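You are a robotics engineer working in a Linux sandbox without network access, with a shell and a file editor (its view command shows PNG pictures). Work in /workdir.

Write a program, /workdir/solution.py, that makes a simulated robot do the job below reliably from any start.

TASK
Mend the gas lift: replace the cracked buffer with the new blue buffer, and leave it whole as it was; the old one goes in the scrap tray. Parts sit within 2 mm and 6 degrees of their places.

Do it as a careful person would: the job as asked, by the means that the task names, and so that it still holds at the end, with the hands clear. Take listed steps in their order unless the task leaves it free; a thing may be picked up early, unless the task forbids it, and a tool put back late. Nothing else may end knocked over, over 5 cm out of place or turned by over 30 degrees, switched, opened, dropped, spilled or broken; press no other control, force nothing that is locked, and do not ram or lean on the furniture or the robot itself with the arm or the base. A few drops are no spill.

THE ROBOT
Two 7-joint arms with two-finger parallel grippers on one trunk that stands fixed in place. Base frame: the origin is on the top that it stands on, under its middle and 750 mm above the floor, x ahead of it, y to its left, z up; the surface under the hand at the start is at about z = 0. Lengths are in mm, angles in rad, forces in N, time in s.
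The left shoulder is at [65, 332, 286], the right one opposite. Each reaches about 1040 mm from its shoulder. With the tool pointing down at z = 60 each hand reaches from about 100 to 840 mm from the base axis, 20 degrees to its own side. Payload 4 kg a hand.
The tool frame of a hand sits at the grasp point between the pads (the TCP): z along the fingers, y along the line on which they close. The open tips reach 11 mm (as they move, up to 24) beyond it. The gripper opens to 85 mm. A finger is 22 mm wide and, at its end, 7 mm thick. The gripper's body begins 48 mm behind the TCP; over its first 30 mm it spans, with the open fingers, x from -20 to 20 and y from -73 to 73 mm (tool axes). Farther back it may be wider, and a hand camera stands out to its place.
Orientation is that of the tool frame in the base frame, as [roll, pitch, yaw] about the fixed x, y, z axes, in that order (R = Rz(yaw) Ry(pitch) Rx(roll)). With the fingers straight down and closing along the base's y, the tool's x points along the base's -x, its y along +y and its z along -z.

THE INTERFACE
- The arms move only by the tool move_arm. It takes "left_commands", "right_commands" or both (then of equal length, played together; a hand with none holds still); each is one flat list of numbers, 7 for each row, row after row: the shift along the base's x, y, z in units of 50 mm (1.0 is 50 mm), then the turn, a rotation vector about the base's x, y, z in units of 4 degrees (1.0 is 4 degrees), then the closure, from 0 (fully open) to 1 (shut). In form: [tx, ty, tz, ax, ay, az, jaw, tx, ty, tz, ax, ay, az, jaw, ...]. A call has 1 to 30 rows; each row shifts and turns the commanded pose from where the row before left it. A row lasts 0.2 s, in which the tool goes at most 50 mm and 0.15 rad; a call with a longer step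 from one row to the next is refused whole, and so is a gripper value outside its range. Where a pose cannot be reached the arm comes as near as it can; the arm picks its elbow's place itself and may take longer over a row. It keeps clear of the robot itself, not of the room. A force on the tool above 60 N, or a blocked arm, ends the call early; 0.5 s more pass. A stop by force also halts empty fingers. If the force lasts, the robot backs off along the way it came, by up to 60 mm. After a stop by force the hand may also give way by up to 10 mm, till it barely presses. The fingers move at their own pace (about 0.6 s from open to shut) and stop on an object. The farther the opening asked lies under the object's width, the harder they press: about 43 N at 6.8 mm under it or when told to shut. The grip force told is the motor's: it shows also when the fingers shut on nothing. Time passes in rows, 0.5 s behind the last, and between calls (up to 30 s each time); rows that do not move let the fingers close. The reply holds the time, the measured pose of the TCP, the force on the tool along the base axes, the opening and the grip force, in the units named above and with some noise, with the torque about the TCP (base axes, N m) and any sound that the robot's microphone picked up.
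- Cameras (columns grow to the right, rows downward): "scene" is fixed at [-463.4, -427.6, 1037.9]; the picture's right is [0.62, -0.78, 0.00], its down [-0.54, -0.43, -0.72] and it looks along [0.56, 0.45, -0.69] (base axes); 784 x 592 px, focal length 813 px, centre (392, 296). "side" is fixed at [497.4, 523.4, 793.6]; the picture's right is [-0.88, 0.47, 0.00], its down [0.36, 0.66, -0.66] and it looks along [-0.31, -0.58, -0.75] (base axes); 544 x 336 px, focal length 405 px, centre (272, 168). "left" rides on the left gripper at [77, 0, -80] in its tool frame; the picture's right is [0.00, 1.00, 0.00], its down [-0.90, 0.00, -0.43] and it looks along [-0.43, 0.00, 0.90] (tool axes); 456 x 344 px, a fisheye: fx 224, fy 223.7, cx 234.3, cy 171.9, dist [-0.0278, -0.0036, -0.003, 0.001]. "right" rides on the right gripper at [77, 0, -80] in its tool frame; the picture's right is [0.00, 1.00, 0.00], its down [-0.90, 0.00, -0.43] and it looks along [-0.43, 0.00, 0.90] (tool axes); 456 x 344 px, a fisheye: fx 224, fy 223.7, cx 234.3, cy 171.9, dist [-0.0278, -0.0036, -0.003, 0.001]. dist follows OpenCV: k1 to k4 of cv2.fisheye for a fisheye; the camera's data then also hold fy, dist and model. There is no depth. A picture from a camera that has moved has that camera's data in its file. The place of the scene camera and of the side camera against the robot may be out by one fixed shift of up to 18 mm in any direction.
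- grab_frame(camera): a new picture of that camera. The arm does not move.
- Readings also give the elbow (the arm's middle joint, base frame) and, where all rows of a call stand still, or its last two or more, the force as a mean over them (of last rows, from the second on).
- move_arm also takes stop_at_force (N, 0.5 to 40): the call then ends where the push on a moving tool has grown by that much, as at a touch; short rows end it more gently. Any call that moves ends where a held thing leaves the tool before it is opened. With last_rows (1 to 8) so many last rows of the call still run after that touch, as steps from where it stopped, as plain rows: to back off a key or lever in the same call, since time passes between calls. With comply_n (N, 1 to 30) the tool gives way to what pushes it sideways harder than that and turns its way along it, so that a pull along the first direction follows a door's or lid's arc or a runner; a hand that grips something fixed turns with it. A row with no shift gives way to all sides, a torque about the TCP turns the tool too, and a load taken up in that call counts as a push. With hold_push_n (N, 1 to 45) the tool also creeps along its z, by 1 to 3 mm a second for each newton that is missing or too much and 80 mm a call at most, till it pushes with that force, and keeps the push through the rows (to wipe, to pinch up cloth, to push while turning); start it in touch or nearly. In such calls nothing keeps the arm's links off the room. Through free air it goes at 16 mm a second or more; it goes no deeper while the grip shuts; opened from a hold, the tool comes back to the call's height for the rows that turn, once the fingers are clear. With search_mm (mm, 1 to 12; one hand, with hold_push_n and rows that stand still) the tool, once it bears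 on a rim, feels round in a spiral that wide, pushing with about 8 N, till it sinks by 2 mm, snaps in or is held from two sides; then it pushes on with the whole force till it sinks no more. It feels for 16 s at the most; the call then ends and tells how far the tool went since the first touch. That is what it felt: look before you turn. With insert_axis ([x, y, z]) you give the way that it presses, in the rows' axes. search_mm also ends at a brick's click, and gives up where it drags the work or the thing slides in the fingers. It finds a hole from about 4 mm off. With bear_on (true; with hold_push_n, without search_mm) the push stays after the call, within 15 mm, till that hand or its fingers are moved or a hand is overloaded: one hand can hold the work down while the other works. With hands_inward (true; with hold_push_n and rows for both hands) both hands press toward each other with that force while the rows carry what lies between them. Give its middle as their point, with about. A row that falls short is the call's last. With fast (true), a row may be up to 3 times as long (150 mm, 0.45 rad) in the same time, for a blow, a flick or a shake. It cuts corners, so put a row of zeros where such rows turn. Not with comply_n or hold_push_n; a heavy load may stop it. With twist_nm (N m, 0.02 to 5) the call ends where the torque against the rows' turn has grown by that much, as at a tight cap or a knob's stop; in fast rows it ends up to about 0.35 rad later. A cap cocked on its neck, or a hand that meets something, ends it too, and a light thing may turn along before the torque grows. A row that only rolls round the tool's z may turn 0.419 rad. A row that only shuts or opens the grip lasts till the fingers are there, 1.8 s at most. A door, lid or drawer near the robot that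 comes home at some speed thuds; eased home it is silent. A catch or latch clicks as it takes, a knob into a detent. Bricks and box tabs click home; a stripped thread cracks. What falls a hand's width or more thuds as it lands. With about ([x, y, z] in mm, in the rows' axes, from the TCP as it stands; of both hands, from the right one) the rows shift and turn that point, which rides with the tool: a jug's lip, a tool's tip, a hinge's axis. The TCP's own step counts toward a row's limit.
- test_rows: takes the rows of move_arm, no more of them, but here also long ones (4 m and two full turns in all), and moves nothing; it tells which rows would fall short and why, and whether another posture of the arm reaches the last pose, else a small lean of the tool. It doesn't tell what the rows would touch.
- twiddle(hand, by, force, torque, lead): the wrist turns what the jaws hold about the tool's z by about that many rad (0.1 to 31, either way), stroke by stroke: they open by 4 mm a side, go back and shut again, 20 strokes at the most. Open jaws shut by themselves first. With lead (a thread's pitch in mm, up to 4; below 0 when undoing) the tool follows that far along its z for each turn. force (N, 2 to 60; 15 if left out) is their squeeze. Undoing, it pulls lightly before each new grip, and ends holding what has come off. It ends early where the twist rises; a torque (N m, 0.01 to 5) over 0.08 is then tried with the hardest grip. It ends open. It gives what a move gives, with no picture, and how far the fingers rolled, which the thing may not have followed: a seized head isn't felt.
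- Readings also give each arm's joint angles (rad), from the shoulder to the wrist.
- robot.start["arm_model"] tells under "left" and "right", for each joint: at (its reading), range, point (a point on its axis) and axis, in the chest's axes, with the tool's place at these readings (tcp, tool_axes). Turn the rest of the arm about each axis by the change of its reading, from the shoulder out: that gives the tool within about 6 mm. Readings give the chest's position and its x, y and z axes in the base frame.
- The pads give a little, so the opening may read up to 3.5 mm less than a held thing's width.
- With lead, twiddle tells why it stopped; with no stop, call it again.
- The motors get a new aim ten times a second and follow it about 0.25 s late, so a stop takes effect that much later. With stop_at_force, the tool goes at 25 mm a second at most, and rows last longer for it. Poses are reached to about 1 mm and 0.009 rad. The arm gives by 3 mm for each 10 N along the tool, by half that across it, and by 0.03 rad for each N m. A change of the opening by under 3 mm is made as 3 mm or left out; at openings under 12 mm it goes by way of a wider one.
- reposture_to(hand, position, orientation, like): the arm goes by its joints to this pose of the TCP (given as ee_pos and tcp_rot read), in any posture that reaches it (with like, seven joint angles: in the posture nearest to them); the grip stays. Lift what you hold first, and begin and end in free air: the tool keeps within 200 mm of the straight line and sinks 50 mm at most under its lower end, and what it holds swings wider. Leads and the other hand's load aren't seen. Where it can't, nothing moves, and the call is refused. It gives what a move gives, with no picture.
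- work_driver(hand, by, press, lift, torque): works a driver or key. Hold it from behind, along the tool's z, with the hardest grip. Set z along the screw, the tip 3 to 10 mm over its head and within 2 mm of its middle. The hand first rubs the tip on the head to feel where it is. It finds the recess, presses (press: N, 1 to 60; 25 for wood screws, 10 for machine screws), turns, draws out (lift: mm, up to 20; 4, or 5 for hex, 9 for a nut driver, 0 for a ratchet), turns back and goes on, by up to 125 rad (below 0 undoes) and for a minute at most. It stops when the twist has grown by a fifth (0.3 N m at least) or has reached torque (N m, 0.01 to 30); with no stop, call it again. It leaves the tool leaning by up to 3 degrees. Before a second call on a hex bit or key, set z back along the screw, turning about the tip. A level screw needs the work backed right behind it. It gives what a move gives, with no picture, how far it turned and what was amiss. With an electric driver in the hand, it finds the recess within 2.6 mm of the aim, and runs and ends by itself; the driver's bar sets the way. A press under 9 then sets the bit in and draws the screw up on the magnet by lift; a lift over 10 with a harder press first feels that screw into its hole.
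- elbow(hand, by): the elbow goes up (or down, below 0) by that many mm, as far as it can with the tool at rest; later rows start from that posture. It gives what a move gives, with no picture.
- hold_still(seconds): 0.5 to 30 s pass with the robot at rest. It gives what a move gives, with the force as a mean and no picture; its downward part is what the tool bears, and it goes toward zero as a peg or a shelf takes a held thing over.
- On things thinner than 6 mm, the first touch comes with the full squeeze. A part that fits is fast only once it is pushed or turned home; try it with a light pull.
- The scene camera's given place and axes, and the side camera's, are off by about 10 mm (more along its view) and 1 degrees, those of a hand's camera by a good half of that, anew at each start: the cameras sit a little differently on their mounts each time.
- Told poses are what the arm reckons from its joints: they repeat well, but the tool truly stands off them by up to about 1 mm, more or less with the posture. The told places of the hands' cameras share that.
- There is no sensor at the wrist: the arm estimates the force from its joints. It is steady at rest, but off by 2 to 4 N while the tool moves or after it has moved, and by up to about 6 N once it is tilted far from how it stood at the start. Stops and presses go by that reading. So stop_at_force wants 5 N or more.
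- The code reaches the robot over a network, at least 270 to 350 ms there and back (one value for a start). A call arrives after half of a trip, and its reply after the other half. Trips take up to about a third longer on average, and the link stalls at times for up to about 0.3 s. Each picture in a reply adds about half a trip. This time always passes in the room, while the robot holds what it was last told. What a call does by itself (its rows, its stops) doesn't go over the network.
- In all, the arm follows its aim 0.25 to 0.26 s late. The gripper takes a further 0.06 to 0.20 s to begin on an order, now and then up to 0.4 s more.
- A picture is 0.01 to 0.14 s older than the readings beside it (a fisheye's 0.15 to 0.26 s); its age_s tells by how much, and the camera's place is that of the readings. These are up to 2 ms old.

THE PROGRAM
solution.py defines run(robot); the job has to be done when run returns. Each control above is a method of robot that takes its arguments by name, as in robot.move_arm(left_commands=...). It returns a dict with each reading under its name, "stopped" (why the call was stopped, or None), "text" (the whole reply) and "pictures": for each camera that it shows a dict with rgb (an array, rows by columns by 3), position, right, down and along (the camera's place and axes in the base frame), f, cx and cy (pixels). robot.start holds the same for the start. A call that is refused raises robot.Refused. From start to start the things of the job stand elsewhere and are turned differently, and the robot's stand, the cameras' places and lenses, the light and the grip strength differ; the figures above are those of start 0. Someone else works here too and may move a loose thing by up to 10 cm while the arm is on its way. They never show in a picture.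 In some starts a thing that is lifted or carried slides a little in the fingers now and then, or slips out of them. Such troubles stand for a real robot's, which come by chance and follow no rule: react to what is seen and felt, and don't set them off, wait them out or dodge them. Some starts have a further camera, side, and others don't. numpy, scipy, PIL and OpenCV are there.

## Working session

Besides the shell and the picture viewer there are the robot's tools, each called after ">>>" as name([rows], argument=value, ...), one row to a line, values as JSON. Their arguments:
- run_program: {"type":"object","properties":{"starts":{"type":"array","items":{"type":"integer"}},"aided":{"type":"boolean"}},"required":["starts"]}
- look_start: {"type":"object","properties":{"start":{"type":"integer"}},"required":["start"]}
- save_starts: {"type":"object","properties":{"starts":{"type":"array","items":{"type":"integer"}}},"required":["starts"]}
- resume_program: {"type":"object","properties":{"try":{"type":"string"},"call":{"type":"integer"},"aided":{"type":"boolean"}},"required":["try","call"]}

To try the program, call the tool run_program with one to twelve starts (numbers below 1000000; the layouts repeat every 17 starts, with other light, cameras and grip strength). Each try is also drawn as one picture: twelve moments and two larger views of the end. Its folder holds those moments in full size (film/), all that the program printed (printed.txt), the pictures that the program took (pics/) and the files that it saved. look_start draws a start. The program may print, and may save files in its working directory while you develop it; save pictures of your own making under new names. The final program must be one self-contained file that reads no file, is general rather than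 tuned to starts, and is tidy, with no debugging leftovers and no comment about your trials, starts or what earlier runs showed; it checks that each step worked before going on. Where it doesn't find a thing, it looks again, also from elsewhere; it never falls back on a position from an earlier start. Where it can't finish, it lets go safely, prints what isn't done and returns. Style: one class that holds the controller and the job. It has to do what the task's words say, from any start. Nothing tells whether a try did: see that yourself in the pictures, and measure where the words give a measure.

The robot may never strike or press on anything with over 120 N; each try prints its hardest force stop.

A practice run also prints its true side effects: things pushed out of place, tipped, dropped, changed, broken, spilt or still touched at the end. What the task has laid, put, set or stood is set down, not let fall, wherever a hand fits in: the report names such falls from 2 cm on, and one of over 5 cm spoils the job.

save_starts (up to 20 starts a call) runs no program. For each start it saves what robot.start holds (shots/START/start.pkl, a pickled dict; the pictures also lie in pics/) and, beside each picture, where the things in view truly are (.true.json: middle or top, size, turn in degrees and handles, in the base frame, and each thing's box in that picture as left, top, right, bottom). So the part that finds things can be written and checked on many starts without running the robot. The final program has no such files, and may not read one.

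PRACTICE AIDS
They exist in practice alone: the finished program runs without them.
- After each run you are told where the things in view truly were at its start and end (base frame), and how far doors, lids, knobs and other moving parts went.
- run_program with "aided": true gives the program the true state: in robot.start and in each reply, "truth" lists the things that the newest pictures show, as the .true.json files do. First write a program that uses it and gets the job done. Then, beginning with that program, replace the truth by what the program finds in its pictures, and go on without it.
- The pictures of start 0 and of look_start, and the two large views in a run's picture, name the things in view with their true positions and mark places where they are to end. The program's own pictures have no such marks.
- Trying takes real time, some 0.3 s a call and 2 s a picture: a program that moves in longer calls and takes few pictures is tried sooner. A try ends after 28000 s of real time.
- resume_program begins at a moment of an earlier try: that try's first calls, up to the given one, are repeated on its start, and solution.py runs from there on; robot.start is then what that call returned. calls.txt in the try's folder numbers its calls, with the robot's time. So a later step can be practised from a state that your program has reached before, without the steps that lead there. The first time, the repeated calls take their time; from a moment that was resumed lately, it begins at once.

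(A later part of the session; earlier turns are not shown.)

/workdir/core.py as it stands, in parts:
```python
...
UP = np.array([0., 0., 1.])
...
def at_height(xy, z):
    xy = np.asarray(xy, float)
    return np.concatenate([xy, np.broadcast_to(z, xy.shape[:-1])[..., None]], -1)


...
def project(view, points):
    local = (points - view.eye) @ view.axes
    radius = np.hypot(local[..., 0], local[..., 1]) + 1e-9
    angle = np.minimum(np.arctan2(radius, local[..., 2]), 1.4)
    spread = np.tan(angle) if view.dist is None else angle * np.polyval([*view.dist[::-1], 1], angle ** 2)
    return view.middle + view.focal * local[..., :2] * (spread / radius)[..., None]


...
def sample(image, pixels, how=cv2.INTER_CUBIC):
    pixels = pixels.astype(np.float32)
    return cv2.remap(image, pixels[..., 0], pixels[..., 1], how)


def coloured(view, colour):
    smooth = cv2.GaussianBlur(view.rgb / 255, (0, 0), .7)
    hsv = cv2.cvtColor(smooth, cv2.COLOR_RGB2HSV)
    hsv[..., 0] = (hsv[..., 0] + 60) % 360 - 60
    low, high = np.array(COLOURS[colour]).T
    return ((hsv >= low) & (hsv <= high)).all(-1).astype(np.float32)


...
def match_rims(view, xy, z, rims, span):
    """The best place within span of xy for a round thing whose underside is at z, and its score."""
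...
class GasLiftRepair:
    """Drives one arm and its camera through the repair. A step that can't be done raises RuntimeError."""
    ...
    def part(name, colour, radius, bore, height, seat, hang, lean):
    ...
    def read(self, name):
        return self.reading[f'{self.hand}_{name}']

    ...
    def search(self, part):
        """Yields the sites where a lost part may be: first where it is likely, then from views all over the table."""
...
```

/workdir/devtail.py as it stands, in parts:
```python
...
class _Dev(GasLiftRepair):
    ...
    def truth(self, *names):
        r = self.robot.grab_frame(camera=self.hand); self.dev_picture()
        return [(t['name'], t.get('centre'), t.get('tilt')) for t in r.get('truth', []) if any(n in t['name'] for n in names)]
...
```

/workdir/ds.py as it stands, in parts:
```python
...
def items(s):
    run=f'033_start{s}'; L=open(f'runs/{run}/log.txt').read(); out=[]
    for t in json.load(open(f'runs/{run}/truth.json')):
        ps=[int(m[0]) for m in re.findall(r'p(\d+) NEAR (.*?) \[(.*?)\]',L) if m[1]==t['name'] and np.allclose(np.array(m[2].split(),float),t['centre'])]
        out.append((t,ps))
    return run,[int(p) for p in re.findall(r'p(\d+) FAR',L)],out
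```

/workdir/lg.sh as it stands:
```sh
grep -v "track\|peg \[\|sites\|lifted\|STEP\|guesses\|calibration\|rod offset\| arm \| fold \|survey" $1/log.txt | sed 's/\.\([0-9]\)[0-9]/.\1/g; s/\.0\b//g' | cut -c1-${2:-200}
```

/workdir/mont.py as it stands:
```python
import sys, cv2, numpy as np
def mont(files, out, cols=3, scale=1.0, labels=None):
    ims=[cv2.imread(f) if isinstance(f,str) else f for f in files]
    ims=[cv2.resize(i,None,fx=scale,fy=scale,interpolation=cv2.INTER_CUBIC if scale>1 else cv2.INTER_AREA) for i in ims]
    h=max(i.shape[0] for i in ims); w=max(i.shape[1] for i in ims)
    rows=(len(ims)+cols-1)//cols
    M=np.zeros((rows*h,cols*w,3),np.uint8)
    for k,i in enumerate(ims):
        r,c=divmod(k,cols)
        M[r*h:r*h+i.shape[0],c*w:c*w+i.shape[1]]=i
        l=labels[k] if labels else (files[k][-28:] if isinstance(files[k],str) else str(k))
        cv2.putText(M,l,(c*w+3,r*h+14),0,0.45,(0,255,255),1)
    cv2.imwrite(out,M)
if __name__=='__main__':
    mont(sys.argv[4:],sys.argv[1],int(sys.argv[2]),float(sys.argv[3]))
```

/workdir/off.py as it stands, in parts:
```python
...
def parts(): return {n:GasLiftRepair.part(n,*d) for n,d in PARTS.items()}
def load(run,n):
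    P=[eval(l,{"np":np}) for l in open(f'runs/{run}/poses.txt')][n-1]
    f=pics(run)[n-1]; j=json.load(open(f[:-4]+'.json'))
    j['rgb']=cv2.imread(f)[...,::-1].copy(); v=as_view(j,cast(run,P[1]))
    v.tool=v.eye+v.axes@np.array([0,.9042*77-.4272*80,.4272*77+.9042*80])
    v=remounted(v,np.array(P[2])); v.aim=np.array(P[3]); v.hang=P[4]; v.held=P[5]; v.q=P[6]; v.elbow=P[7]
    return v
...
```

View /workdir/v/a.png

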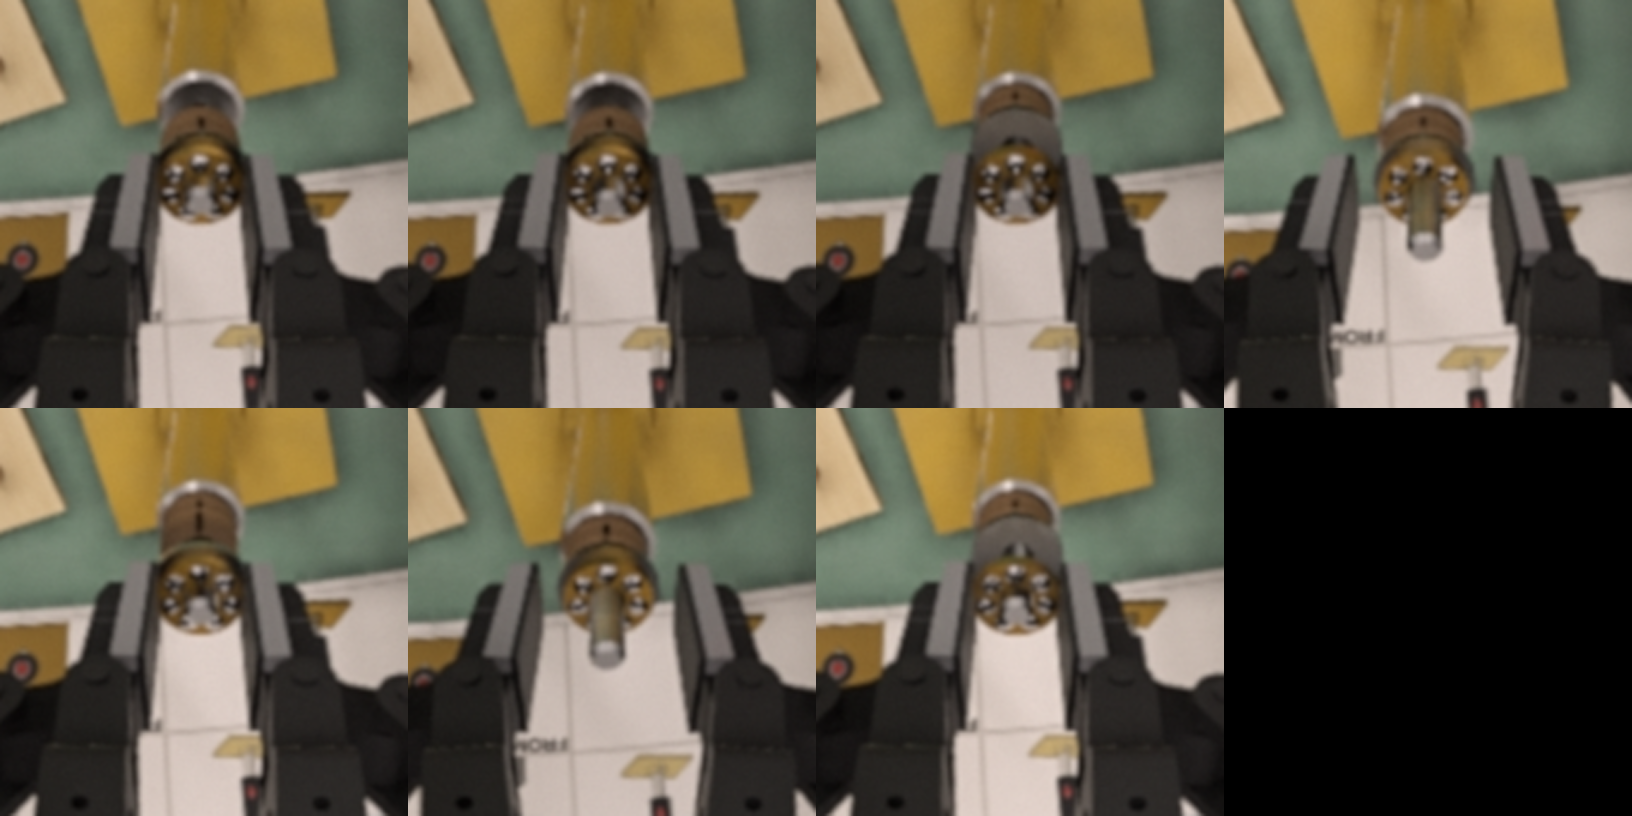

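```bash
cd /workdir && python3 - <<'E'
import json,glob,collections
C=collections.defaultdict(list)
for d in sorted(glob.glob('runs/033_start*')):
    try: T=json.load(open(d+'/truth.json'))
    except Exception as e: print(d,e); continue
    for t in T:
        if any(k in t['name'] for k in ('washer','bearing','buffer','cap','tube')): C[t['name']].append((round(t['centre'][2]),t['tilt']))
for k,v in C.items(): print(k,len(v),sorted(v))
E
cat p7.py | head -40; sh lg.sh runs/043_start40 170 | sed -n 18,50p
```

```text
blue buffer 11 [(15, 31), (18, 0), (18, 0), (18, 0), (18, 0), (18, 0), (20, 90), (20, 90), (24, 0), (25, 0), (25, 90)]
thrust washer 28 [(1, 0), (1, 0), (1, 0), (1, 0), (1, 0), (1, 180), (1, 180), (1, 180), (1, 180), (1, 180), (6, 155), (10, 0), (10, 0), (10, 0), (10, 0), (10, 0), (10, 0), (10, 0), (10, 180), (12, 180), (15, 0), (15, 0), (15, 0), (19, 0), (19, 0), (181, 0), (181, 0), (189, 0)]
ball bearing 9 [(3, 0), (12, 0), (12, 0), (12, 0), (12, 0), (12, 0), (12, 0), (12, 180), (17, 0)]
outer tube 11 [(-725, 90), (24, 90), (25, 90), (31, 97), (42, 74), (66, 0), (67, 3), (67, 3), (67, 3), (67, 3), (149, 2)]
retaining cap 11 [(7, 0), (7, 0), (7, 180), (8, 7), (16, 0), (16, 0), (16, 0), (16, 0), (16, 0), (16, 0), (21, 0)]
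cracked buffer 10 [(9, 0), (9, 180), (11, 90), (13, 0), (13, 0), (15, 90), (23, 0), (23, 0), (171, 0), (171, 0)]
import json
def drop(j,part,targets,frac):
    target,start,end=j.plan(part,targets); j.pick(part,start)
    way=j.steps(j.route(j.aim,end+j.lift_at(part,target)*RISE,j.hang),35)
    k=int(frac*len(way)); way=way[:k+4]
    if len(way)>30: j.play(way[:-30]); k-=len(way)-30; way=way[-30:]
    rows=j.rows(way)
    for r in rows[max(k-1,0):]: r[6]=1-(2*part.radius+12)/85
    j.held=None; j.hang=FINGER; j.opening=2*part.radius+12
    j.drive(rows); j.aim=way[-1].copy(); j.axes=tool_axes(j.aim); j.follow_tool(); j.robot.hold_still(seconds=2)
    j.dev('DROP',part.name,way[min(k+1,len(way)-1)])
    part.leads=[]
    j.back_off()
def run(robot):
    j=_Dev(robot); j.survey(); j.choose_arm(); j.calibrate(); j.map_board()
    rng=np.random.default_rng(int(abs(j.stand.pose[0])*1000))
    for part in j.parts:
        if part.site is None: continue
        try:
            targets=[j.ground(j.tray.pose[:2])] if part is j.old_buffer else [j.seat(part)] if part is j.new_buffer else j.free_table(part) if part is j.tube else j.parking(part)
            drop(j,part,targets,rng.uniform(.1,.85))
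        except (RuntimeError,robot.Refused) as e:
            j.dev('MISHAP',e); part.site=None; j.back_off()
    T=[]
    def snap(cam=None):
        r=j.robot.grab_frame(camera=cam or j.hand)
        for t in r.get('truth',[]):
            if any(n in t['name'] for n in ('washer','cap','buffer','tube','bearing')) and not any(u['name']==t['name'] and np.linalg.norm(np.array(u['centre'])-t['centre'])<1.5 for u in T): T.append(t)
    orig=j.look
    def look():
        r=j.robot.grab_frame(camera=j.hand); j.dev_picture()
        for t in r.get('truth',[]):
            if any(n in t['name'] for n in ('washer','cap','buffer','tube','bearing')) and not any(u['name']==t['name'] and np.linalg.norm(np.array(u['centre'])-t['centre'])<1.5 for u in T): T.append(t)
    j.look=look
    j.opening=85
    for xy in (j.stand.pose[:2],j.board.pose[:2],j.tray.pose[:2],*(j.stand.pose[:2]+170*heading(np.arange(6)*np.pi/3))):
        try: j.overlook(xy,280); j.dev('FAR',xy)
        except RuntimeError: pass
    for t in list(T):
        c=np.array(t['centre'])
136 c76 p15 grip tube 49.6 28.4 [1.5, -3.3, 2.5] [0.7 -0.1 -0.5] [0, np.float64(0)]
148 c81 p16 in hand tube 2.2 0 0.3 49.6
153 c83 p16 touch [0.1]
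156 c84 p16 TEXT heard: thud
158 c86 p17 sight tube 9 [-1.5 1.3] 0.5 1
158 c87 p17 plan tube 0 [377.9 -159.7 136 -0.2 0] [160.1 130.7 127 -0.2 0]
161 c90 p18 sight tube 9 [0.2 0] 0.5 1
169 c93 p18 grip tube 49.6 25.8 [0.1, -0.1, 4] [0.4 -0.1 -0.1] [0, np.float64(0.06809044740791415)]
180 c98 p19 in hand tube 1.1 0.8 0.2 49.6
186 c100 p19 touch [-0.2]
191 c103 p20 sight tube 0 [-2.2 1.5] 0.5 1
198 c107 p21 sight upper washer 23 [-4.2 1.2] 0.1 0
204 c111 p22 sight upper washer seat [-2.4 0] 0.1 0.2
233 c136 p28 sight upper washer 0 [-5.5 4.4] 0 1
252 c152 p32 MISHAP the upper washer was not found 85.2 [509.9 102.9 280 -0.2 0]
263 c160 p35 sight upper washer 23 [-4.2 3.4] 0.2 0
270 c164 p36 sight upper washer seat [-2.6 -0.2] 0.1 0.2
310 c200 p45 MISHAP the upper washer was not found 85.2 [223.1 -12.7 280 -0.2 0]
321 c208 p48 sight upper washer 23 [-3.1 -2.5] 0.2 0
327 c212 p49 sight upper washer seat [-3.8 0.7] 0.2 0.2
366 c248 p58 MISHAP the upper washer was not found 85.2 [323.3 260.1 280 -0.2 0]
378 c256 p61 sight upper washer 23 [-2.7 1.8] 0.2 0
384 c260 p62 sight upper washer seat [-3.8 0.6] 0.1 0.1
425 c296 p71 MISHAP the upper washer was not found 85.2 [479 12.8 280 -0.2 0]
434 c304 p74 sight upper washer 23 [-4.8 1.4] 0.1 0
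441 c308 p75 sight upper washer seat [-3.2 0.7] 0.1 0.1
481 c344 p84 MISHAP the upper washer was not found 85.2 [175.3 69.4 280 -0.2 0]
492 c352 p87 sight upper washer 23 [-4 -1.2] 0.2 0
498 c356 p88 sight upper washer seat [-3.2 0.7] 0.2 0.2
523 c378 p93 sight upper washer 0 [-0.1 -4.8] 0 1
546 c398 p98 MISHAP the upper washer was not found 85.2 [396.8 222.4 280 -0.2 0]
557 c406 p101 sight upper washer 23 [-2.9 1.2] 0.2 0
564 c410 p102 sight upper washer seat [-3.4 0.7] 0.2 0.2
```

```bash
cd /workdir && grep -H "sight upper washer 2[0-9]" runs/043*/log.txt runs/030*/log.txt | cut -c1-110; grep -H "sight tube 9\|sight cap 9" runs/043_start40/log.txt
```

```text
runs/043_start31/log.txt:201 c108 p21 sight upper washer 23.00 [-0.10 -0.30] 0.51 1.00
runs/043_start31/log.txt:480 c257 p49 sight upper washer 23.00 [0.10 -0.65] 0.38 1.00
runs/043_start32/log.txt:204 c117 p22 sight upper washer 23.00 [4.60 -2.75] 0.47 1.00
runs/043_start33/log.txt:198 c107 p21 sight upper washer 23.00 [-0.50 -0.10] 0.57 1.00
runs/043_start33/log.txt:437 c215 p40 sight upper washer 23.00 [-1.40 0.65] 0.43 1.00
runs/043_start34/log.txt:198 c107 p21 sight upper washer 23.00 [-1.05 -1.25] 0.48 1.00
runs/043_start35/log.txt:199 c108 p21 sight upper washer 23.00 [0.45 1.00] 0.45 1.00
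runs/043_start36/log.txt:292 c156 p31 sight upper washer 23.00 [-0.85 1.75] 0.44 1.00
runs/043_start37/log.txt:208 c107 p21 sight upper washer 23.00 [-0.30 -0.65] 0.44 1.00
runs/043_start37/log.txt:436 c213 p40 sight upper washer 23.00 [-0.30 0.05] 0.33 1.00
runs/043_start38/log.txt:201 c107 p21 sight upper washer 23.00 [-0.10 -0.10] 0.56 1.00
runs/043_start38/log.txt:432 c217 p40 sight upper washer 23.00 [-0.30 0.25] 0.68 0.97
runs/043_start39/log.txt:215 c115 p22 sight upper washer 23.00 [0.85 -0.30] 0.49 1.00
runs/043_start39/log.txt:447 c222 p41 sight upper washer 23.00 [-1.05 0.10] 0.37 1.00
runs/043_start40/log.txt:198 c107 p21 sight upper washer 23.00 [-4.25 1.20] 0.19 0.00
runs/043_start40/log.txt:263 c160 p35 sight upper washer 23.00 [-4.25 3.45] 0.20 0.00
runs/043_start40/log.txt:321 c208 p48 sight upper washer 23.00 [-3.10 -2.55] 0.20 0.00
runs/043_start40/log.txt:378 c256 p61 sight upper washer 23.00 [-2.75 1.80] 0.22 0.00
runs/043_start40/log.txt:434 c304 p74 sight upper washer 23.00 [-4.80 1.40] 0.19 0.00
runs/043_start40/log.txt:492 c352 p87 sight upper washer 23.00 [-4.05 -1.25] 0.20 0.00
runs/043_start40/log.txt:557 c406 p101 sight upper washer 23.00 [-2.95 1.25] 0.20 0.00
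runs/043_start40/log.txt:614 c454 p114 sight upper washer 23.00 [-3.85 -2.75] 0.21 0.00
runs/043_start40/log.txt:672 c502 p127 sight upper washer 23.00 [-3.10 0.05] 0.21 0.00
runs/043_start40/log.txt:728 c550 p140 sight upper washer 23.00 [-3.65 3.65] 0.20 0.00
runs/043_start41/log.txt:196 c107 p21 sight upper washer 23.00 [-0.70 -0.10] 0.54 1.00
runs/043_start41/log.txt:426 c213 p40 sight upper washer 23.00 [-1.25 1.20] 0.43 1.00
runs/043_start42/log.txt:210 c107 p21 sight upper washer 23.00 [-0.65 0.65] 0.52 1.00
runs/043_start42/log.txt:495 c246 p46 sight upper washer 23.00 [0.10 0.65] 0.42 1.00
runs/030_start1/log.txt:200 c107 p21 sight upper washer 23.00 [0.55 0.40] 0.49 0.99
runs/030_start1/log.txt:203 c112 p23 sight upper washer 23.00 [0.00 -0.40] 0.39 1.00
runs/030_start12/log.txt:196 c107 p21 sight upper washer 23.00 [-0.20 -1.15] 0.50 1.00
runs/030_start12/log.txt:199 c112 p23 sight upper washer 23.00 [0.00 0.00] 0.38 1.00
runs/030_start15/log.txt:211 c109 p21 sight upper washer 23.00 [1.30 -0.35] 0.40 1.00
runs/030_start15/log.txt:214 c114 p23 sight upper washer 23.00 [-0.75 0.00] 0.35 1.00
runs/030_start24/log.txt:211 c108 p21 sight upper washer 23.00 [-1.70 0.95] 0.56 1.00
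runs/030_start24/log.txt:215 c113 p23 sight upper washer 23.00 [0.20 0.00] 0.46 1.00
runs/030_start3/log.txt:198 c107 p21 sight upper washer 23.00 [0.00 -0.55] 0.45 0.99
runs/030_start3/log.txt:201 c112 p23 sight upper washer 23.00 [-0.75 -0.40] 0.38 1.00
runs/043_start40/log.txt:80 c51 p11 sight cap 9.00 [1.90 0.00] 0.58 0.99
runs/043_start40/log.txt:158 c86 p17 sight tube 9.00 [-1.50 1.30] 0.58 1.00
runs/043_start40/log.txt:161 c90 p18 sight tube 9.00 [0.20 0.00] 0.56 1.00
```

```bash
cd /workdir && python3 - <<'E'
import glob,re
import numpy as np, collections
A=collections.defaultdict(list)
for f in sorted(glob.glob('runs/02[6-9]*/log.txt')+glob.glob('runs/030*/log.txt')+glob.glob('runs/043*/log.txt')):
    L=open(f).read().splitlines()
    for i,l in enumerate(L):
        m=re.search(r'in hand ([a-z ]+) (-?[\d.]+) (-?[\d.]+) ([\d.]+)',l)
        if m:
            A[m[1]].append(float(m[2]))
            if abs(float(m[2]))>2.2:
                nxt=[x.split(' ',2)[2] for x in L[i+1:i+6] if 'touch' in x or ' down ' in x or 'MISHAP' in x or 'sight' in x][:3]
                print(f[5:-8],l[:60],'|',' ; '.join(n[:60] for n in nxt))
for k,v in A.items(): print(k,len(v),np.round(np.percentile(v,[5,25,50,75,95]),1))
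E
```

```text
026_start0 181 p19 in hand tube -3.61 -0.34 0.32 1.00 48.40 | touch [3.60] ; touch [3.60] ; sight tube 0.00 [3.00 -0.95] 0.50 1.00
026_start10 233 p22 in hand upper washer -2.80 -0.95 0.30 0.78 24.80 | touch [-3.27 3.73] ; touch [-3.27 3.73] ; down True 3.73 -3.27 [0.3, -0.2, 0.0]
026_start10 271 p26 in hand upper washer -3.00 -0.15 0.26 0.91 25.20 | touch [-3.37 3.63] ; touch [-3.37 3.63] ; down True 3.63 -3.37 [0.4, 0.7, 0.3]
026_start10 309 p30 in hand upper washer -2.80 -0.35 0.26 0.89 25.20 | touch [-3.67 3.33] ; touch [-3.67 3.33] ; down True 3.33 -3.67 [1.1, -0.7, 0.6]
026_start10 347 p34 in hand upper washer -3.20 -0.94 0.28 0.82 25.20 | touch [1.13 8.13] ; touch [-3.57 3.43] ; touch [-3.57 3.43]
026_start10 386 p38 in hand upper washer -3.00 -0.95 0.31 0.93 25.20 | touch [-3.77 3.23] ; touch [-3.77 3.23] ; down True 3.23 -3.77 [-0.9, 0.1, -0.4]
026_start13 114 p13 in hand top washer 2.60 0.40 0.42 0.84 25.00 | touch [-10.50 -3.50] ; down False -5.00 -12.00 [0.3, 0.9, 3.3] ; MISHAP the top washer did not go down to its place 25.00 [23
026_start13 131 p16 in hand top washer 3.74 0.16 0.43 0.88 25.00 | touch [-10.60 -3.60] ; down False -5.00 -12.00 [-0.5, 0.4, 3.2] ; MISHAP the top washer did not go down to its place 25.00 [23
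026_start13 149 p19 in hand top washer 3.85 0.27 0.42 0.86 25.00 | touch [-10.40 -3.40] ; down False -5.00 -12.00 [1.2, 2.4, 3.4] ; MISHAP the top washer did not go down to its place 25.00 [23
026_start13 166 p22 in hand top washer 3.69 0.69 0.43 0.94 25.00 | touch [-10.60 -3.60] ; down False -5.00 -12.00 [0.7, 2.0, 3.1] ; MISHAP the top washer did not go down to its place 25.00 [24
026_start13 184 p25 in hand top washer 3.85 0.27 0.44 0.90 25.00 | touch [-10.60 -3.60] ; down False -5.00 -12.00 [1.4, 1.1, 3.4] ; MISHAP the top washer did not go down to its place 25.00 [24
026_start13 201 p28 in hand top washer 5.29 0.51 0.36 0.79 25.00 | touch [-6.80 0.20] ; down True 0.20 -6.80 [0.1, 1.5, 0.9] ; sight top washer 18.00 [3.40 3.20] 0.47 0.00
026_start2 300 p28 in hand bearing 2.34 0.35 0.39 0.38 21.80 | touch [0.30] ; sight bearing 9.00 [2.25 0.35] 0.45 0.68
026_start3 217 p22 in hand upper washer -2.65 -0.20 0.30 0.96 24.80 | touch [-3.87 3.13] ; touch [-3.87 3.13] ; down True 3.13 -3.87 [1.4, 0.4, 0.8]
026_start5 337 p38 in hand upper washer -2.74 0.16 0.29 0.69 24.80 | touch [-4.17 2.83] ; touch [-4.17 2.83] ; down True 2.83 -4.17 [-0.1, -1.9, -1.5]
026_start5 744 p68 in hand cap 4.38 -1.98 0.22 0.80 19.10 | MISHAP the cap has slid in the fingers 19.10 [179.20 118.79 
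026_start5 754 p71 in hand cap 4.53 1.32 0.19 0.92 19.10 | touch [-1.60] ; touch [-1.60] ; sight cap 9.00 [3.00 0.20] 0.54 0.94
028_start21 534 c263 p52 in hand new buffer 2.30 0.30 0.24 0.66 19.20 | p52 touch [-2.90] ; p52 touch [-2.90] ; p53 sight new buffer 9.00 [-0.75 -3.20] 0.31 0.99
028_start21 727 c347 p70 in hand new buffer 2.30 0.30 0.24 0.66 19.20 | p70 touch [-1.60] ; p70 touch [-1.60] ; p71 sight new buffer 9.00 [0.40 -1.70] 0.30 0.99
028_start23 675 c332 p63 in hand cap 3.35 0.33 0.39 0.96 19.20 | p63 touch [-2.30] ; p63 touch [-2.30] ; p64 sight cap 9.00 [-3.00 0.20] 0.57 0.98
028_start23 735 c360 p69 in hand cap 7.76 0.46 0.36 0.97 19.20 | p69 touch [-2.40] ; p69 touch [-2.30] ; p70 sight cap 9.00 [-8.10 2.45] 0.57 0.98
028_start23 796 c388 p75 in hand cap 3.01 0.26 0.32 0.98 19.20 | p75 touch [-2.30] ; p75 touch [-2.30] ; p76 sight cap 9.00 [-3.00 0.75] 0.57 0.96
028_start23 857 c416 p81 in hand cap 4.18 0.29 0.35 0.98 19.20 | p81 touch [-2.10] ; p81 touch [-2.20] ; p82 sight cap 9.00 [-3.20 0.75] 0.55 0.97
028_start23 920 c445 p87 in hand cap 3.18 0.44 0.36 0.97 19.20 | p87 touch [-2.40] ; p87 touch [-2.30] ; p88 sight cap 9.00 [-3.55 0.55] 0.57 0.96
028_start23 983 c474 p93 in hand cap 3.25 0.10 0.35 0.98 19.20 | p93 touch [-2.40] ; p93 touch [-2.40] ; p94 sight cap 9.00 [-3.00 0.75] 0.54 0.96
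028_start23 1039 c503 p99 in hand cap 3.21 0.30 0.36 0.98 19.20 | p99 touch [-2.40] ; p99 touch [-2.40] ; p100 sight cap 9.00 [-3.55 0.75] 0.57 0.96
028_start23 1092 c531 p105 in hand cap 3.74 0.41 0.36 0.96 19.20 | p105 touch [-2.50] ; p105 touch [-2.40] ; p106 sight cap 9.00 [-3.95 0.95] 0.56 0.96
028_start25 736 c363 p70 in hand cap 4.83 -0.20 0.35 0.99 19.20 | p70 touch [-2.40] ; p70 touch [-2.40] ; p71 sight cap 9.00 [-5.05 0.55] 0.57 0.93
028_start25 797 c391 p76 in hand cap 4.36 0.12 0.33 0.98 19.20 | p76 touch [-2.30] ; p76 touch [-2.40] ; p77 sight cap 9.00 [-3.75 1.10] 0.58 0.92
028_start25 854 c420 p82 in hand cap 5.10 0.27 0.35 0.98 19.20 | p82 touch [-2.50] ; p82 touch [-2.50] ; p83 sight cap 9.00 [-4.90 1.70] 0.57 0.92
028_start25 915 c448 p88 in hand cap 5.77 -0.01 0.36 0.99 19.20 | p88 touch [-2.60] ; p88 touch [-2.60] ; p89 sight cap 9.00 [-5.25 0.95] 0.57 0.94
028_start25 977 c476 p94 in hand cap 3.43 -0.07 0.35 0.98 19.20 | p94 touch [-2.50] ; p94 touch [-2.50] ; p95 sight cap 9.00 [-4.30 0.75] 0.56 0.94
028_start25 1040 c505 p100 in hand cap 3.63 -0.03 0.35 0.97 19.20 | p100 touch [-2.60] ; p100 touch [-2.60] ; p101 sight cap 9.00 [-3.95 1.30] 0.56 0.95
028_start25 1103 c533 p106 in hand cap 3.01 0.25 0.35 0.97 19.20 | p106 touch [-2.60] ; p106 touch [-2.60] ; p107 sight cap 9.00 [-4.30 0.00] 0.58 0.93
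028_start26 578 c284 p53 in hand cap 5.05 -0.22 0.43 1.00 19.20 | p53 touch [-2.70] ; p53 touch [-2.70] ; p54 sight cap 9.00 [-4.30 -0.55] 0.57 0.98
028_start26 639 c313 p59 in hand cap 4.50 0.18 0.40 1.00 19.20 | p59 touch [-2.50] ; p59 touch [-2.60] ; p60 sight cap 9.00 [-5.05 -0.35] 0.58 0.98
028_start26 754 c371 p71 in hand cap 3.00 -0.01 0.37 1.00 19.20 | p71 touch [-2.40] ; p71 touch [-2.50] ; p72 sight cap 9.00 [-2.80 -0.35] 0.58 0.98
028_start27 582 c287 p53 in hand cap 3.55 0.20 0.41 1.00 19.20 | p53 touch [-2.50] ; p53 touch [-2.50] ; p54 sight cap 9.00 [-5.05 -0.95] 0.59 0.98
028_start27 643 c316 p59 in hand cap 4.50 -0.00 0.39 1.00 19.20 | p59 touch [-2.50] ; p59 touch [-2.40] ; p60 sight cap 9.00 [-4.10 -0.20] 0.56 0.98
028_start27 701 c345 p65 in hand cap 4.50 0.20 0.43 1.00 19.20 | p65 touch [-2.60] ; p65 touch [-2.70] ; p66 sight cap 9.00 [-5.65 0.55] 0.59 0.99
028_start28 73 c46 p10 in hand cap -2.80 -1.30 0.21 0.90 19.60 | p10 touch [1.00] ; p10 touch [0.90] ; p11 sight cap 9.00 [2.65 0.00] 0.54 0.94
028_start28 572 c286 p53 in hand cap 2.45 0.55 0.32 0.97 19.30 | p53 touch [-2.20] ; p53 touch [-2.20] ; p54 sight cap 9.00 [-3.75 -0.55] 0.52 0.95
028_start28 625 c315 p59 in hand cap 2.25 0.20 0.31 0.99 19.30 | p59 touch [-2.40] ; p59 touch [-2.40] ; p60 sight cap 9.00 [-3.55 -0.75] 0.52 0.96
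028_start29 730 c374 p75 in hand cap 3.67 -0.04 0.37 0.18 19.10 | p75 touch [-2.10] ; p75 touch [-2.00] ; p76 sight cap 9.00 [-0.35 0.35] 0.55 0.96
029_start23 75 c46 p10 in hand cap -5.01 2.05 0.19 19.20 | p10 touch [5.90] ; p10 touch [5.90] ; p11 sight cap 9.00 [5.65 -1.15] 0.57 0.99
029_start24 78 c46 p10 in hand cap -2.24 0.35 0.37 20.00 | p10 touch [-0.10] ; p11 sight cap 9.00 [-0.20 0.40] 0.62 0.99
030_start24 79 c46 p10 in hand cap -2.39 0.31 0.36 20.00 | p10 touch [0.40] ; p11 sight cap 9.00 [0.55 0.75] 0.62 0.99
043_start32 71 c46 p10 in hand cap -5.70 -1.19 0.26 19.20 | p10 touch [5.50] ; p10 touch [5.50]
043_start32 155 c89 p17 in hand tube -2.84 0.90 0.35 48.30 | p17 touch [4.20] ; p17 touch [4.20] ; p18 sight tube 9.00 [5.25 -2.80] 0.53 1.00
043_start32 187 c107 p20 in hand tube -3.31 0.54 0.36 48.30 | p20 touch [3.60] ; p20 touch [3.60] ; p21 sight tube 0.00 [3.20 -1.30] 0.47 1.00
043_start32 242 c140 p27 in hand bearing -5.52 0.07 0.28 21.60 | p27 touch [19.40] ; p27 touch [19.30] ; p27 MISHAP the bearing did not come down on free ground 21.1
043_start34 238 c130 p26 in hand bearing -10.14 -0.38 0.25 21.10 | p26 touch [19.10] ; p26 touch [19.10] ; p26 MISHAP the bearing did not come down on free ground 21.1
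043_start34 253 c141 p29 in hand bearing -9.94 -0.37 0.26 21.10 | p29 touch [19.00] ; p29 touch [19.00] ; p29 MISHAP the bearing did not come down on free ground 21.1
043_start34 268 c152 p32 in hand bearing -9.87 0.07 0.28 21.10 | p32 touch [18.90] ; p32 touch [18.90] ; p32 MISHAP the bearing did not come down on free ground 21.1
043_start34 283 c163 p35 in hand bearing -9.75 -0.31 0.27 21.10 | p35 touch [18.90] ; p35 touch [18.90] ; p35 MISHAP the bearing did not come down on free ground 21.1
043_start34 297 c174 p38 in hand bearing -7.02 -2.18 0.25 21.10 | p38 touch [17.10] ; p38 touch [17.10] ; p38 MISHAP the bearing did not come down on free ground 21.1
043_start34 312 c185 p41 in hand bearing -6.59 1.67 0.24 21.10 | p41 touch [16.90] ; p41 touch [16.90] ; p41 MISHAP the bearing did not come down on free ground 21.1
043_start34 327 c196 p44 in hand bearing -6.39 -2.20 0.24 21.10 | p44 touch [16.70] ; p44 touch [16.60] ; p44 MISHAP the bearing did not come down on free ground 21.1
043_start34 342 c207 p47 in hand bearing -7.03 -1.98 0.24 21.10 | p47 touch [16.10] ; p47 touch [15.40] ; p48 sight bearing 9.00 [8.30 -2.60] 0.29 0.75
043_start39 77 c46 p10 in hand cap -3.90 2.11 0.20 19.20 | p10 touch [5.00] ; p10 touch [4.90]
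043_start40 148 c81 p16 in hand tube 2.28 0.05 0.30 49.60 | p16 touch [0.10] ; p17 sight tube 9.00 [-1.50 1.30] 0.58 1.00
cap 138 [-2.  -1.1 -0.7  0.3  4.5]
top washer 83 [-0.6 -0.3  0.2  0.7  3.6]
tube 130 [-0.9 -0.2  0.3  1.   1.7]
upper washer 51 [-2.9 -0.9 -0.4  0.3  1.5]
bearing 76 [-7.7 -0.7  0.1  0.6  1.4]
lower washer 56 [-1.1 -0.2  0.3  0.8  1.6]
cracked buffer 28 [-0.9 -0.3  0.1  0.5  1.3]
new buffer 42 [-1.2 -0.3  0.2  0.9  1.6]
```

```bash
cd /workdir && for r in 029_start23 030_start0 043_start31 043_start32 043_start33 043_start34 043_start35 043_start36 043_start37 043_start38 043_start39 043_start40 043_start41 043_start42; do echo "$r $(grep -A7 -m1 'grip cap' runs/$r/log.txt | grep -v track | cut -d' ' -f1,2,4- | cut -c1-62 | tr '\n' '|' | sed 's/\[0, np[^|]*//' | cut -c1-330)"; done
```

```text
029_start23 63 c41 grip cap 19.60 24.90 [-2.2, 1.3, 0.4] [0.09 -0.13 0.10]|68 c42 TEXT heard: pop|68 c42 lifted [-1.2, 3.3, 1.0] [0.29 0.17 -0.20]|75 c46 in hand cap -5.01 2.05 0.19 19.20|80 c48 touch [5.90]|82 c49 touch [5.90]|
030_start0 65 c41 grip cap 19.20 32.50 [0.8, -0.8, -0.9] [0.58 0.09 -0.10|69 c42 TEXT heard: pop|69 c42 lifted [1.5, -0.2, -1.9] [0.88 0.09 -0.60]|74 c45 TEXT heard: thud|74 c45 TEXT stopped in row 14 (right hand): the held thing lef|
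043_start31 63 c41 grip cap 19.60 24.80 [0.0, -0.3, 1.0] [0.55 -0.39 0.20]|67 c42 TEXT heard: pop|67 c42 lifted [0.5, -0.4, -1.3] [0.25 -0.25 0.20]|73 c46 in hand cap -1.15 0.75 0.32 19.60|79 c48 touch [0.30]|83 c51 sight cap 9.00 [1.15 -0.75] 0.61 1.00|
043_start32 60 c41 grip cap 19.50 26.80 [0.1, 1.5, 0.9] [-0.19 -0.17 0.30]|65 c42 TEXT heard: pop|65 c42 lifted [0.7, 0.5, -0.2] [-0.51 -0.32 0.50]|71 c46 in hand cap -5.70 -1.19 0.26 19.20|76 c48 touch [5.50]|77 c49 touch [5.50]|82 c51 STEP cap|
043_start33 62 c41 grip cap 19.50 20.90 [0.4, -2.0, 0.1] [0.56 1.06 -0.20]|66 c42 TEXT heard: pop|66 c42 lifted [-0.1, -1.6, 0.5] [0.18 0.18 -0.20]|74 c46 in hand cap -1.14 -0.26 0.36 19.20|79 c48 touch [0.10]|84 c51 sight cap 9.00 [0.95 -1.30] 0.62 0.99|
043_start34 59 c41 grip cap 19.20 30.00 [-0.4, 0.0, -0.1] [-0.27 0.28 0.50|63 c42 TEXT heard: pop|63 c42 lifted [-0.1, 0.5, -0.4] [0.12 1.06 0.10]|70 c46 in hand cap -0.43 0.02 0.27 19.20|76 c48 touch [0.20]|80 c51 sight cap 9.00 [0.15 0.55] 0.57 1.00|
043_start35 63 c42 grip cap 19.10 46.30 [0.7, -0.6, -2.0] [0.30 -0.15 0.10|67 c43 TEXT heard: pop|67 c43 lifted [1.0, -1.4, -3.4] [0.43 -0.97 -0.00]|73 c47 in hand cap -0.75 0.40 0.32 19.10|79 c49 touch [-0.00]|84 c52 sight cap 9.00 [0.00 0.20] 0.59 1.00|
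043_start36 69 c41 grip cap 19.50 35.10 [-0.8, -3.0, 2.2] [0.07 -0.02 0.20|73 c42 TEXT heard: pop|73 c42 lifted [0.1, -2.1, -1.1] [0.25 -0.05 -0.30]|79 c45 TEXT heard: thud|79 c45 TEXT stopped in row 13 (left hand): the held thing left|79 c45 MISHAP the cap slipped out of the fingers 12.90 [149.90|79 c46 STEP cap|
043_start37 66 c41 grip cap 19.20 27.10 [-0.1, -1.5, 2.5] [0.12 -0.06 0.30|70 c42 TEXT heard: pop|70 c42 lifted [0.0, -0.3, 0.7] [0.28 -0.35 0.50]|77 c46 in hand cap -1.70 -0.90 0.19 19.20|83 c48 touch [0.20]|88 c51 sight cap 9.00 [1.10 -0.35] 0.54 1.00|
043_start38 63 c41 grip cap 19.50 42.30 [-2.3, 0.4, -0.3] [0.00 -0.17 0.30|67 c42 TEXT heard: pop|67 c42 lifted [0.4, -0.3, 0.7] [0.68 -0.25 -0.10]|75 c46 in hand cap 0.54 1.87 0.27 19.50|80 c48 touch [0.30]|85 c51 sight cap 9.00 [-0.20 2.05] 0.52 0.99|
043_start39 65 c41 grip cap 19.70 28.70 [0.0, -1.4, 0.7] [-0.04 -0.32 0.30|70 c42 TEXT heard: pop|70 c42 lifted [-0.1, -1.4, 0.2] [0.29 -0.54 -1.70]|77 c46 in hand cap -3.90 2.11 0.20 19.20|81 c48 touch [5.00]|83 c49 touch [4.90]|88 c51 STEP cap|
043_start40 59 c41 grip cap 19.60 24.10 [-0.1, -0.9, 2.3] [-0.22 -0.46 0.4|63 c42 TEXT heard: pop|63 c42 lifted [0.4, -1.0, -1.2] [0.40 -0.18 0.50]|70 c46 in hand cap -1.31 -0.06 0.28 19.60|76 c48 touch [-0.10]|80 c51 sight cap 9.00 [1.90 0.00] 0.58 0.99|
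043_start41 61 c41 grip cap 20.10 35.70 [1.5, -0.5, 1.2] [0.36 0.80 0.30] |65 c42 TEXT heard: pop|65 c42 lifted [-0.1, 1.1, -0.4] [0.82 0.79 -0.10]|73 c46 in hand cap -1.20 0.12 0.37 20.10|78 c48 touch [0.30]|83 c51 sight cap 9.00 [2.80 -0.75] 0.61 1.00|
043_start42 64 c41 grip cap 19.80 45.70 [0.6, 0.7, 1.4] [-0.65 0.11 -0.10]|68 c42 TEXT heard: pop|68 c42 lifted [-0.5, 0.7, -0.5] [0.01 0.59 -0.50]|76 c46 in hand cap 0.00 0.00 0.33 19.80|81 c48 touch [0.10]|86 c51 sight cap 9.00 [1.50 0.00] 0.60 1.00|
```

```bash
cd /workdir && cat > t23.py <<'E'
import glob,re,sys
import numpy as np, collections
A=collections.defaultdict(list)
for f in sorted(sum([glob.glob(f'runs/{g}*/log.txt') for g in sys.argv[1:]],[])):
    L=open(f).read().splitlines(); yaw=None
    for i,l in enumerate(L):
        m=re.search(r'plan ([a-z ]+) [\d.]+ .*\[([^\]]+)\]$',l)
        if m: yaw=float(m[2].split()[3])
        m=re.search(r'in hand ([a-z ]+) (-?[\d.]+) (-?[\d.]+) ([\d.]+)',l)
        if m and yaw is not None:
            t=None
            for x in L[i+1:i+12]:
                if 'MISHAP' in x or 'STEP' in x: break
                k=re.search(r'touch \[([^\]]+)\]',x)
                if k: t=float(k[1].split()[-1])
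                k=re.search(r'sight '+m[1]+r' (\S+) \[(\S+) (\S+)\]',x)
                if k:
                    d=np.array([float(k[2]),float(k[3])]); h=np.array([np.cos(yaw),np.sin(yaw)])
                    A[m[1],k[1]].append((float(m[2]),d@h,d@[-h[1],h[0]],t or 0)); break
for k,v in sorted(A.items()):
    v=np.array(v)
    if len(v)>4: print(k,len(v),'along mean/sd %.2f %.2f'%(v[:,0].mean(),v[:,0].std()),'err along %.2f %.2f'%(v[:,1].mean(),v[:,1].std()),'without %.2f %.2f'%((v[:,1]+v[:,0]).mean(),(v[:,1]+v[:,0]).std()),'err across %.2f %.2f'%(v[:,2].mean(),v[:,2].std()),'touch %.2f %.2f'%(v[:,3].mean(),v[:,3].std()))
E
python3 t23.py 043 030 029
```

```text
('bearing', '9.00') 11 along mean/sd 0.71 0.57 err along -0.57 0.62 without 0.14 0.58 err across -0.01 0.48 touch -0.13 0.27
('bearing', 'seat') 10 along mean/sd 0.71 0.36 err along -0.57 1.64 without 0.15 1.84 err across 0.10 0.50 touch -0.29 0.28
('cap', '9.00') 18 along mean/sd -1.28 1.22 err along 0.80 1.50 without -0.48 0.93 err across -0.25 0.82 touch 0.51 1.32
('cap', 'seat') 10 along mean/sd -0.60 0.40 err along 0.46 0.31 without -0.14 0.68 err across -0.06 0.22 touch 0.88 0.33
('cracked buffer', '4.00') 12 along mean/sd 0.29 0.42 err along -5.33 2.68 without -5.04 2.53 err across -1.91 4.47 touch -0.02 0.35
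('lower washer', '18.00') 12 along mean/sd 0.78 0.49 err along 0.41 1.02 without 1.19 0.99 err across 0.06 0.36 touch 0.47 1.88
('lower washer', 'seat') 12 along mean/sd -0.09 0.67 err along -0.07 0.32 without -0.16 0.56 err across 0.10 0.29 touch 0.07 0.38
('new buffer', 'seat') 12 along mean/sd 0.25 0.61 err along -0.19 0.30 without 0.06 0.82 err across 0.12 0.54 touch 18.69 22.13
('top washer', '18.00') 21 along mean/sd 0.32 0.58 err along 0.35 0.59 without 0.68 0.52 err across -0.08 0.78 touch 0.49 0.31
('top washer', 'seat') 10 along mean/sd 0.26 0.52 err along 0.11 0.39 without 0.37 0.67 err across -0.03 0.25 touch 0.97 3.32
('tube', '0.00') 21 along mean/sd 0.45 1.06 err along 0.00 1.42 without 0.46 0.97 err across 0.06 0.51 touch 0.25 0.80
('tube', '9.00') 21 along mean/sd 0.82 1.09 err along 0.59 1.54 without 1.41 0.93 err across 0.20 0.96 touch 0.82 0.84
('tube', 'seat') 10 along mean/sd 0.19 0.35 err along -0.32 0.31 without -0.13 0.36 err across -0.04 0.34 touch 1.65 5.29
('upper washer', '18.00') 5 along mean/sd 0.06 0.62 err along 0.14 1.00 without 0.20 0.63 err across -0.47 0.42 touch 0.44 0.32
('upper washer', 'seat') 10 along mean/sd -0.20 0.41 err along 0.20 0.23 without -0.00 0.27 err across -0.07 0.41 touch 0.19 0.65
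```

```bash
cd /workdir && cat ds.py && cat > t24.py <<'E'
from off import *
from ds import job
import re,sys,pickle
from types import SimpleNamespace
P=parts(); b,w=P['bearing'],P['lower washer']
def pair(rims): return SimpleNamespace(**{**vars(w),'name':'pair','colour':'brass','height':8,'face':b.face+2*UP,'rims':rims})
B=[(r,z+2,a) for r,z,a in b.rims]
V={'both':pair([(13,2,False),(13,0,False)]+B),'one':pair([(13,1,False)]+B),'bearing':pair(B)}
def m(part,xy,z,v,span=3):
    q,score=match_rims(v,xy,z,part.rims,span)
    share=sample(coloured(v,part.colour),project(v,part.face+at_height(q,z)),cv2.INTER_LINEAR).mean()
    return '%4.1f %.2f %.2f'%(np.linalg.norm(q-xy),score,share)
def state(run,call):
    last=None
    with open(f'runs/{run}/states.pkl','rb') as f:
        try:
            while True:
                c,s=pickle.load(f)
                if c>=call: return s
        except EOFError: return s
for s in range(31,43):
    run=f'043_start{s}'; L=open(f'runs/{run}/log.txt').read().splitlines()
    for key,label in (('sight bearing seat','PAIR '),('sight lower washer seat','BARE '),('sight lower washer 18','WPEG '),('sight cracked buffer seat','BUF  '),('in hand top washer','PEG  ')):
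        for l in [l for l in L if key in l][:1]:
            c,p=int(l.split()[1][1:]),int(l.split()[2][1:]); v=load(run,p); S=state(run,c)
            W=GasLiftRepair.where
            if 'seat' in key: xy,z=W(S['rod']),180
            elif label=='WPEG ': 
                if not S['parts'][5].site: continue
                xy,z=W(S['parts'][5].site),18
            else:
                v=load(run,8); xy,z=W(S['pegs'][0]),18
            print(s,label,' | '.join(k+' '+m(q,xy,z,v) for k,q in V.items()))
E
python3 t24.py | sort -k2,2 -s
```

```text
import json,pickle,re,functools
from off import *
STARTS=(0,1,2,3,4,5,7,8,10,12,15)
KIND={'blue buffer':'new buffer','cracked buffer':'cracked buffer','retaining cap':'cap','outer tube':'tube','ball bearing':'bearing','thrust washer':'top washer'}
src=open('devtail.py').read(); exec(src[src.index('def upgrade'):])
class J(GasLiftRepair):
    def dev(self,*a): pass
def job(run,call=None):
    j=J.__new__(J); start,j.views=pickle.load(open(f'runs/{run}/first.pkl','rb'))
    with open(f'runs/{run}/states.pkl','rb') as f:
        while True:
            c,S=pickle.load(f)
            if call is None or c==call: break
    vars(j).update(S); j.robot=SimpleNamespace(start=start); return upgrade(j)
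def items(s):
    run=f'033_start{s}'; L=open(f'runs/{run}/log.txt').read(); out=[]
    for t in json.load(open(f'runs/{run}/truth.json')):
        ps=[int(m[0]) for m in re.findall(r'p(\d+) NEAR (.*?) \[(.*?)\]',L) if m[1]==t['name'] and np.allclose(np.array(m[2].split(),float),t['centre'])]
        out.append((t,ps))
    return run,[int(p) for p in re.findall(r'p(\d+) FAR',L)],out
31 BARE  both  3.0 0.23 0.00 | one  3.0 0.24 0.00 | bearing  3.0 0.26 0.00
32 BARE  both  3.2 0.02 0.05 | one  2.9 0.02 0.06 | bearing  3.2 0.03 0.05
33 BARE  both  2.9 0.23 0.05 | one  2.8 0.24 0.05 | bearing  2.6 0.26 0.06
34 BARE  both  4.4 0.10 0.01 | one  5.0 0.06 0.00 | bearing  5.0 0.01 0.00
35 BARE  both  0.2 0.20 0.02 | one  3.4 0.21 0.04 | bearing  2.8 0.23 0.03
36 BARE  both  3.6 0.20 0.00 | one  3.6 0.21 0.00 | bearing  3.5 0.22 0.00
37 BARE  both  3.2 0.18 0.00 | one  3.0 0.19 0.00 | bearing  2.3 0.22 0.00
38 BARE  both  3.7 0.30 0.00 | one  2.9 0.29 0.00 | bearing  2.8 0.29 0.00
39 BARE  both  2.9 0.24 0.00 | one  2.9 0.25 0.00 | bearing  2.5 0.25 0.00
41 BARE  both  3.3 0.22 0.02 | one  3.4 0.21 0.01 | bearing  2.4 0.23 0.03
42 BARE  both  3.0 0.24 0.00 | one  2.9 0.24 0.00 | bearing  2.9 0.25 0.00
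31 BUF   both  3.8 0.29 0.94 | one  3.6 0.28 0.93 | bearing  3.4 0.26 0.92
33 BUF   both  4.1 0.25 0.96 | one  4.1 0.25 0.96 | bearing  3.1 0.28 0.96
35 BUF   both  3.9 0.25 0.90 | one  3.9 0.24 0.90 | bearing  3.5 0.25 0.89
36 BUF   both  3.2 0.26 0.95 | one  3.2 0.27 0.95 | bearing  3.1 0.29 0.95
37 BUF   both  3.8 0.21 0.88 | one  3.4 0.20 0.88 | bearing  2.7 0.21 0.89
38 BUF   both  4.0 0.25 0.83 | one  3.1 0.25 0.84 | bearing  2.9 0.26 0.83
39 BUF   both  3.8 0.23 0.89 | one  3.0 0.22 0.86 | bearing  3.0 0.20 0.86
41 BUF   both  3.4 0.27 0.97 | one  3.4 0.27 0.97 | bearing  2.7 0.28 0.98
42 BUF   both  3.6 0.28 0.94 | one  3.6 0.25 0.94 | bearing  3.9 0.20 0.96
31 PAIR  both  0.7 0.24 0.85 | one  0.8 0.25 0.85 | bearing  0.8 0.25 0.85
32 PAIR  both  0.8 0.29 0.87 | one  0.6 0.30 0.87 | bearing  0.6 0.28 0.87
33 PAIR  both  0.3 0.34 0.86 | one  0.4 0.34 0.85 | bearing  0.4 0.35 0.85
34 PAIR  both  0.9 0.21 0.90 | one  1.1 0.22 0.90 | bearing  1.1 0.25 0.90
35 PAIR  both  1.3 0.29 0.73 | one  1.3 0.31 0.71 | bearing  1.3 0.32 0.71
36 PAIR  both  0.4 0.25 0.78 | one  0.5 0.25 0.78 | bearing  0.4 0.24 0.78
37 PAIR  both  0.3 0.25 0.88 | one  0.3 0.26 0.88 | bearing  0.3 0.27 0.88
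38 PAIR  both  0.8 0.21 0.87 | one  1.0 0.23 0.87 | bearing  1.2 0.27 0.86
39 PAIR  both  1.5 0.25 0.83 | one  1.3 0.24 0.82 | bearing  1.3 0.24 0.82
41 PAIR  both  1.0 0.26 0.75 | one  1.3 0.27 0.72 | bearing  1.0 0.29 0.75
42 PAIR  both  1.6 0.23 0.73 | one  1.5 0.24 0.74 | bearing  2.0 0.25 0.74
31 PEG   both  3.6 0.22 1.00 | one  3.4 0.24 1.00 | bearing  3.4 0.27 1.00
32 PEG   both  0.4 0.25 1.00 | one  0.4 0.27 1.00 | bearing  0.4 0.29 1.00
33 PEG   both  1.2 0.24 1.00 | one  1.2 0.26 1.00 | bearing  1.2 0.29 1.00
34 PEG   both  3.1 0.20 1.00 | one  3.4 0.21 1.00 | bearing  3.5 0.22 1.00
35 PEG   both  3.8 0.21 1.00 | one  3.6 0.22 1.00 | bearing  3.8 0.24 1.00
36 PEG   both  2.1 0.18 1.00 | one  2.1 0.20 1.00 | bearing  2.1 0.23 1.00
37 PEG   both  3.0 0.23 1.00 | one  3.2 0.25 1.00 | bearing  3.0 0.27 1.00
38 PEG   both  3.6 0.28 1.00 | one  3.6 0.30 1.00 | bearing  3.8 0.33 1.00
39 PEG   both  0.8 0.30 1.00 | one  1.1 0.31 1.00 | bearing  2.4 0.34 1.00
40 PEG   both  3.2 0.16 1.00 | one  3.3 0.18 1.00 | bearing  2.8 0.21 1.00
41 PEG   both  0.8 0.22 1.00 | one  0.8 0.24 1.00 | bearing  0.8 0.27 1.00
42 PEG   both  4.7 0.17 1.00 | one  5.4 0.19 1.00 | bearing  5.4 0.22 1.00
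31 WPEG  both  3.0 0.16 0.06 | one  3.0 0.17 0.06 | bearing  2.2 0.19 0.04
33 WPEG  both  1.8 0.21 0.02 | one  1.8 0.21 0.02 | bearing  1.8 0.22 0.02
35 WPEG  both  1.9 0.16 0.02 | one  3.2 0.17 0.01 | bearing  3.2 0.19 0.01
36 WPEG  both  0.8 0.24 0.13 | one  1.3 0.23 0.05 | bearing  3.0 0.25 0.10
37 WPEG  both  0.4 0.18 0.09 | one  2.2 0.18 0.03 | bearing  2.4 0.20 0.04
38 WPEG  both  0.8 0.37 0.00 | one  2.8 0.35 0.00 | bearing  3.0 0.40 0.01
39 WPEG  both  1.3 0.21 0.03 | one  1.5 0.20 0.03 | bearing  2.7 0.21 0.05
41 WPEG  both  0.3 0.21 0.10 | one  1.2 0.19 0.01 | bearing  1.7 0.19 0.02
42 WPEG  both  3.2 0.21 0.07 | one  3.1 0.21 0.07 | bearing  3.1 0.23 0.07
```

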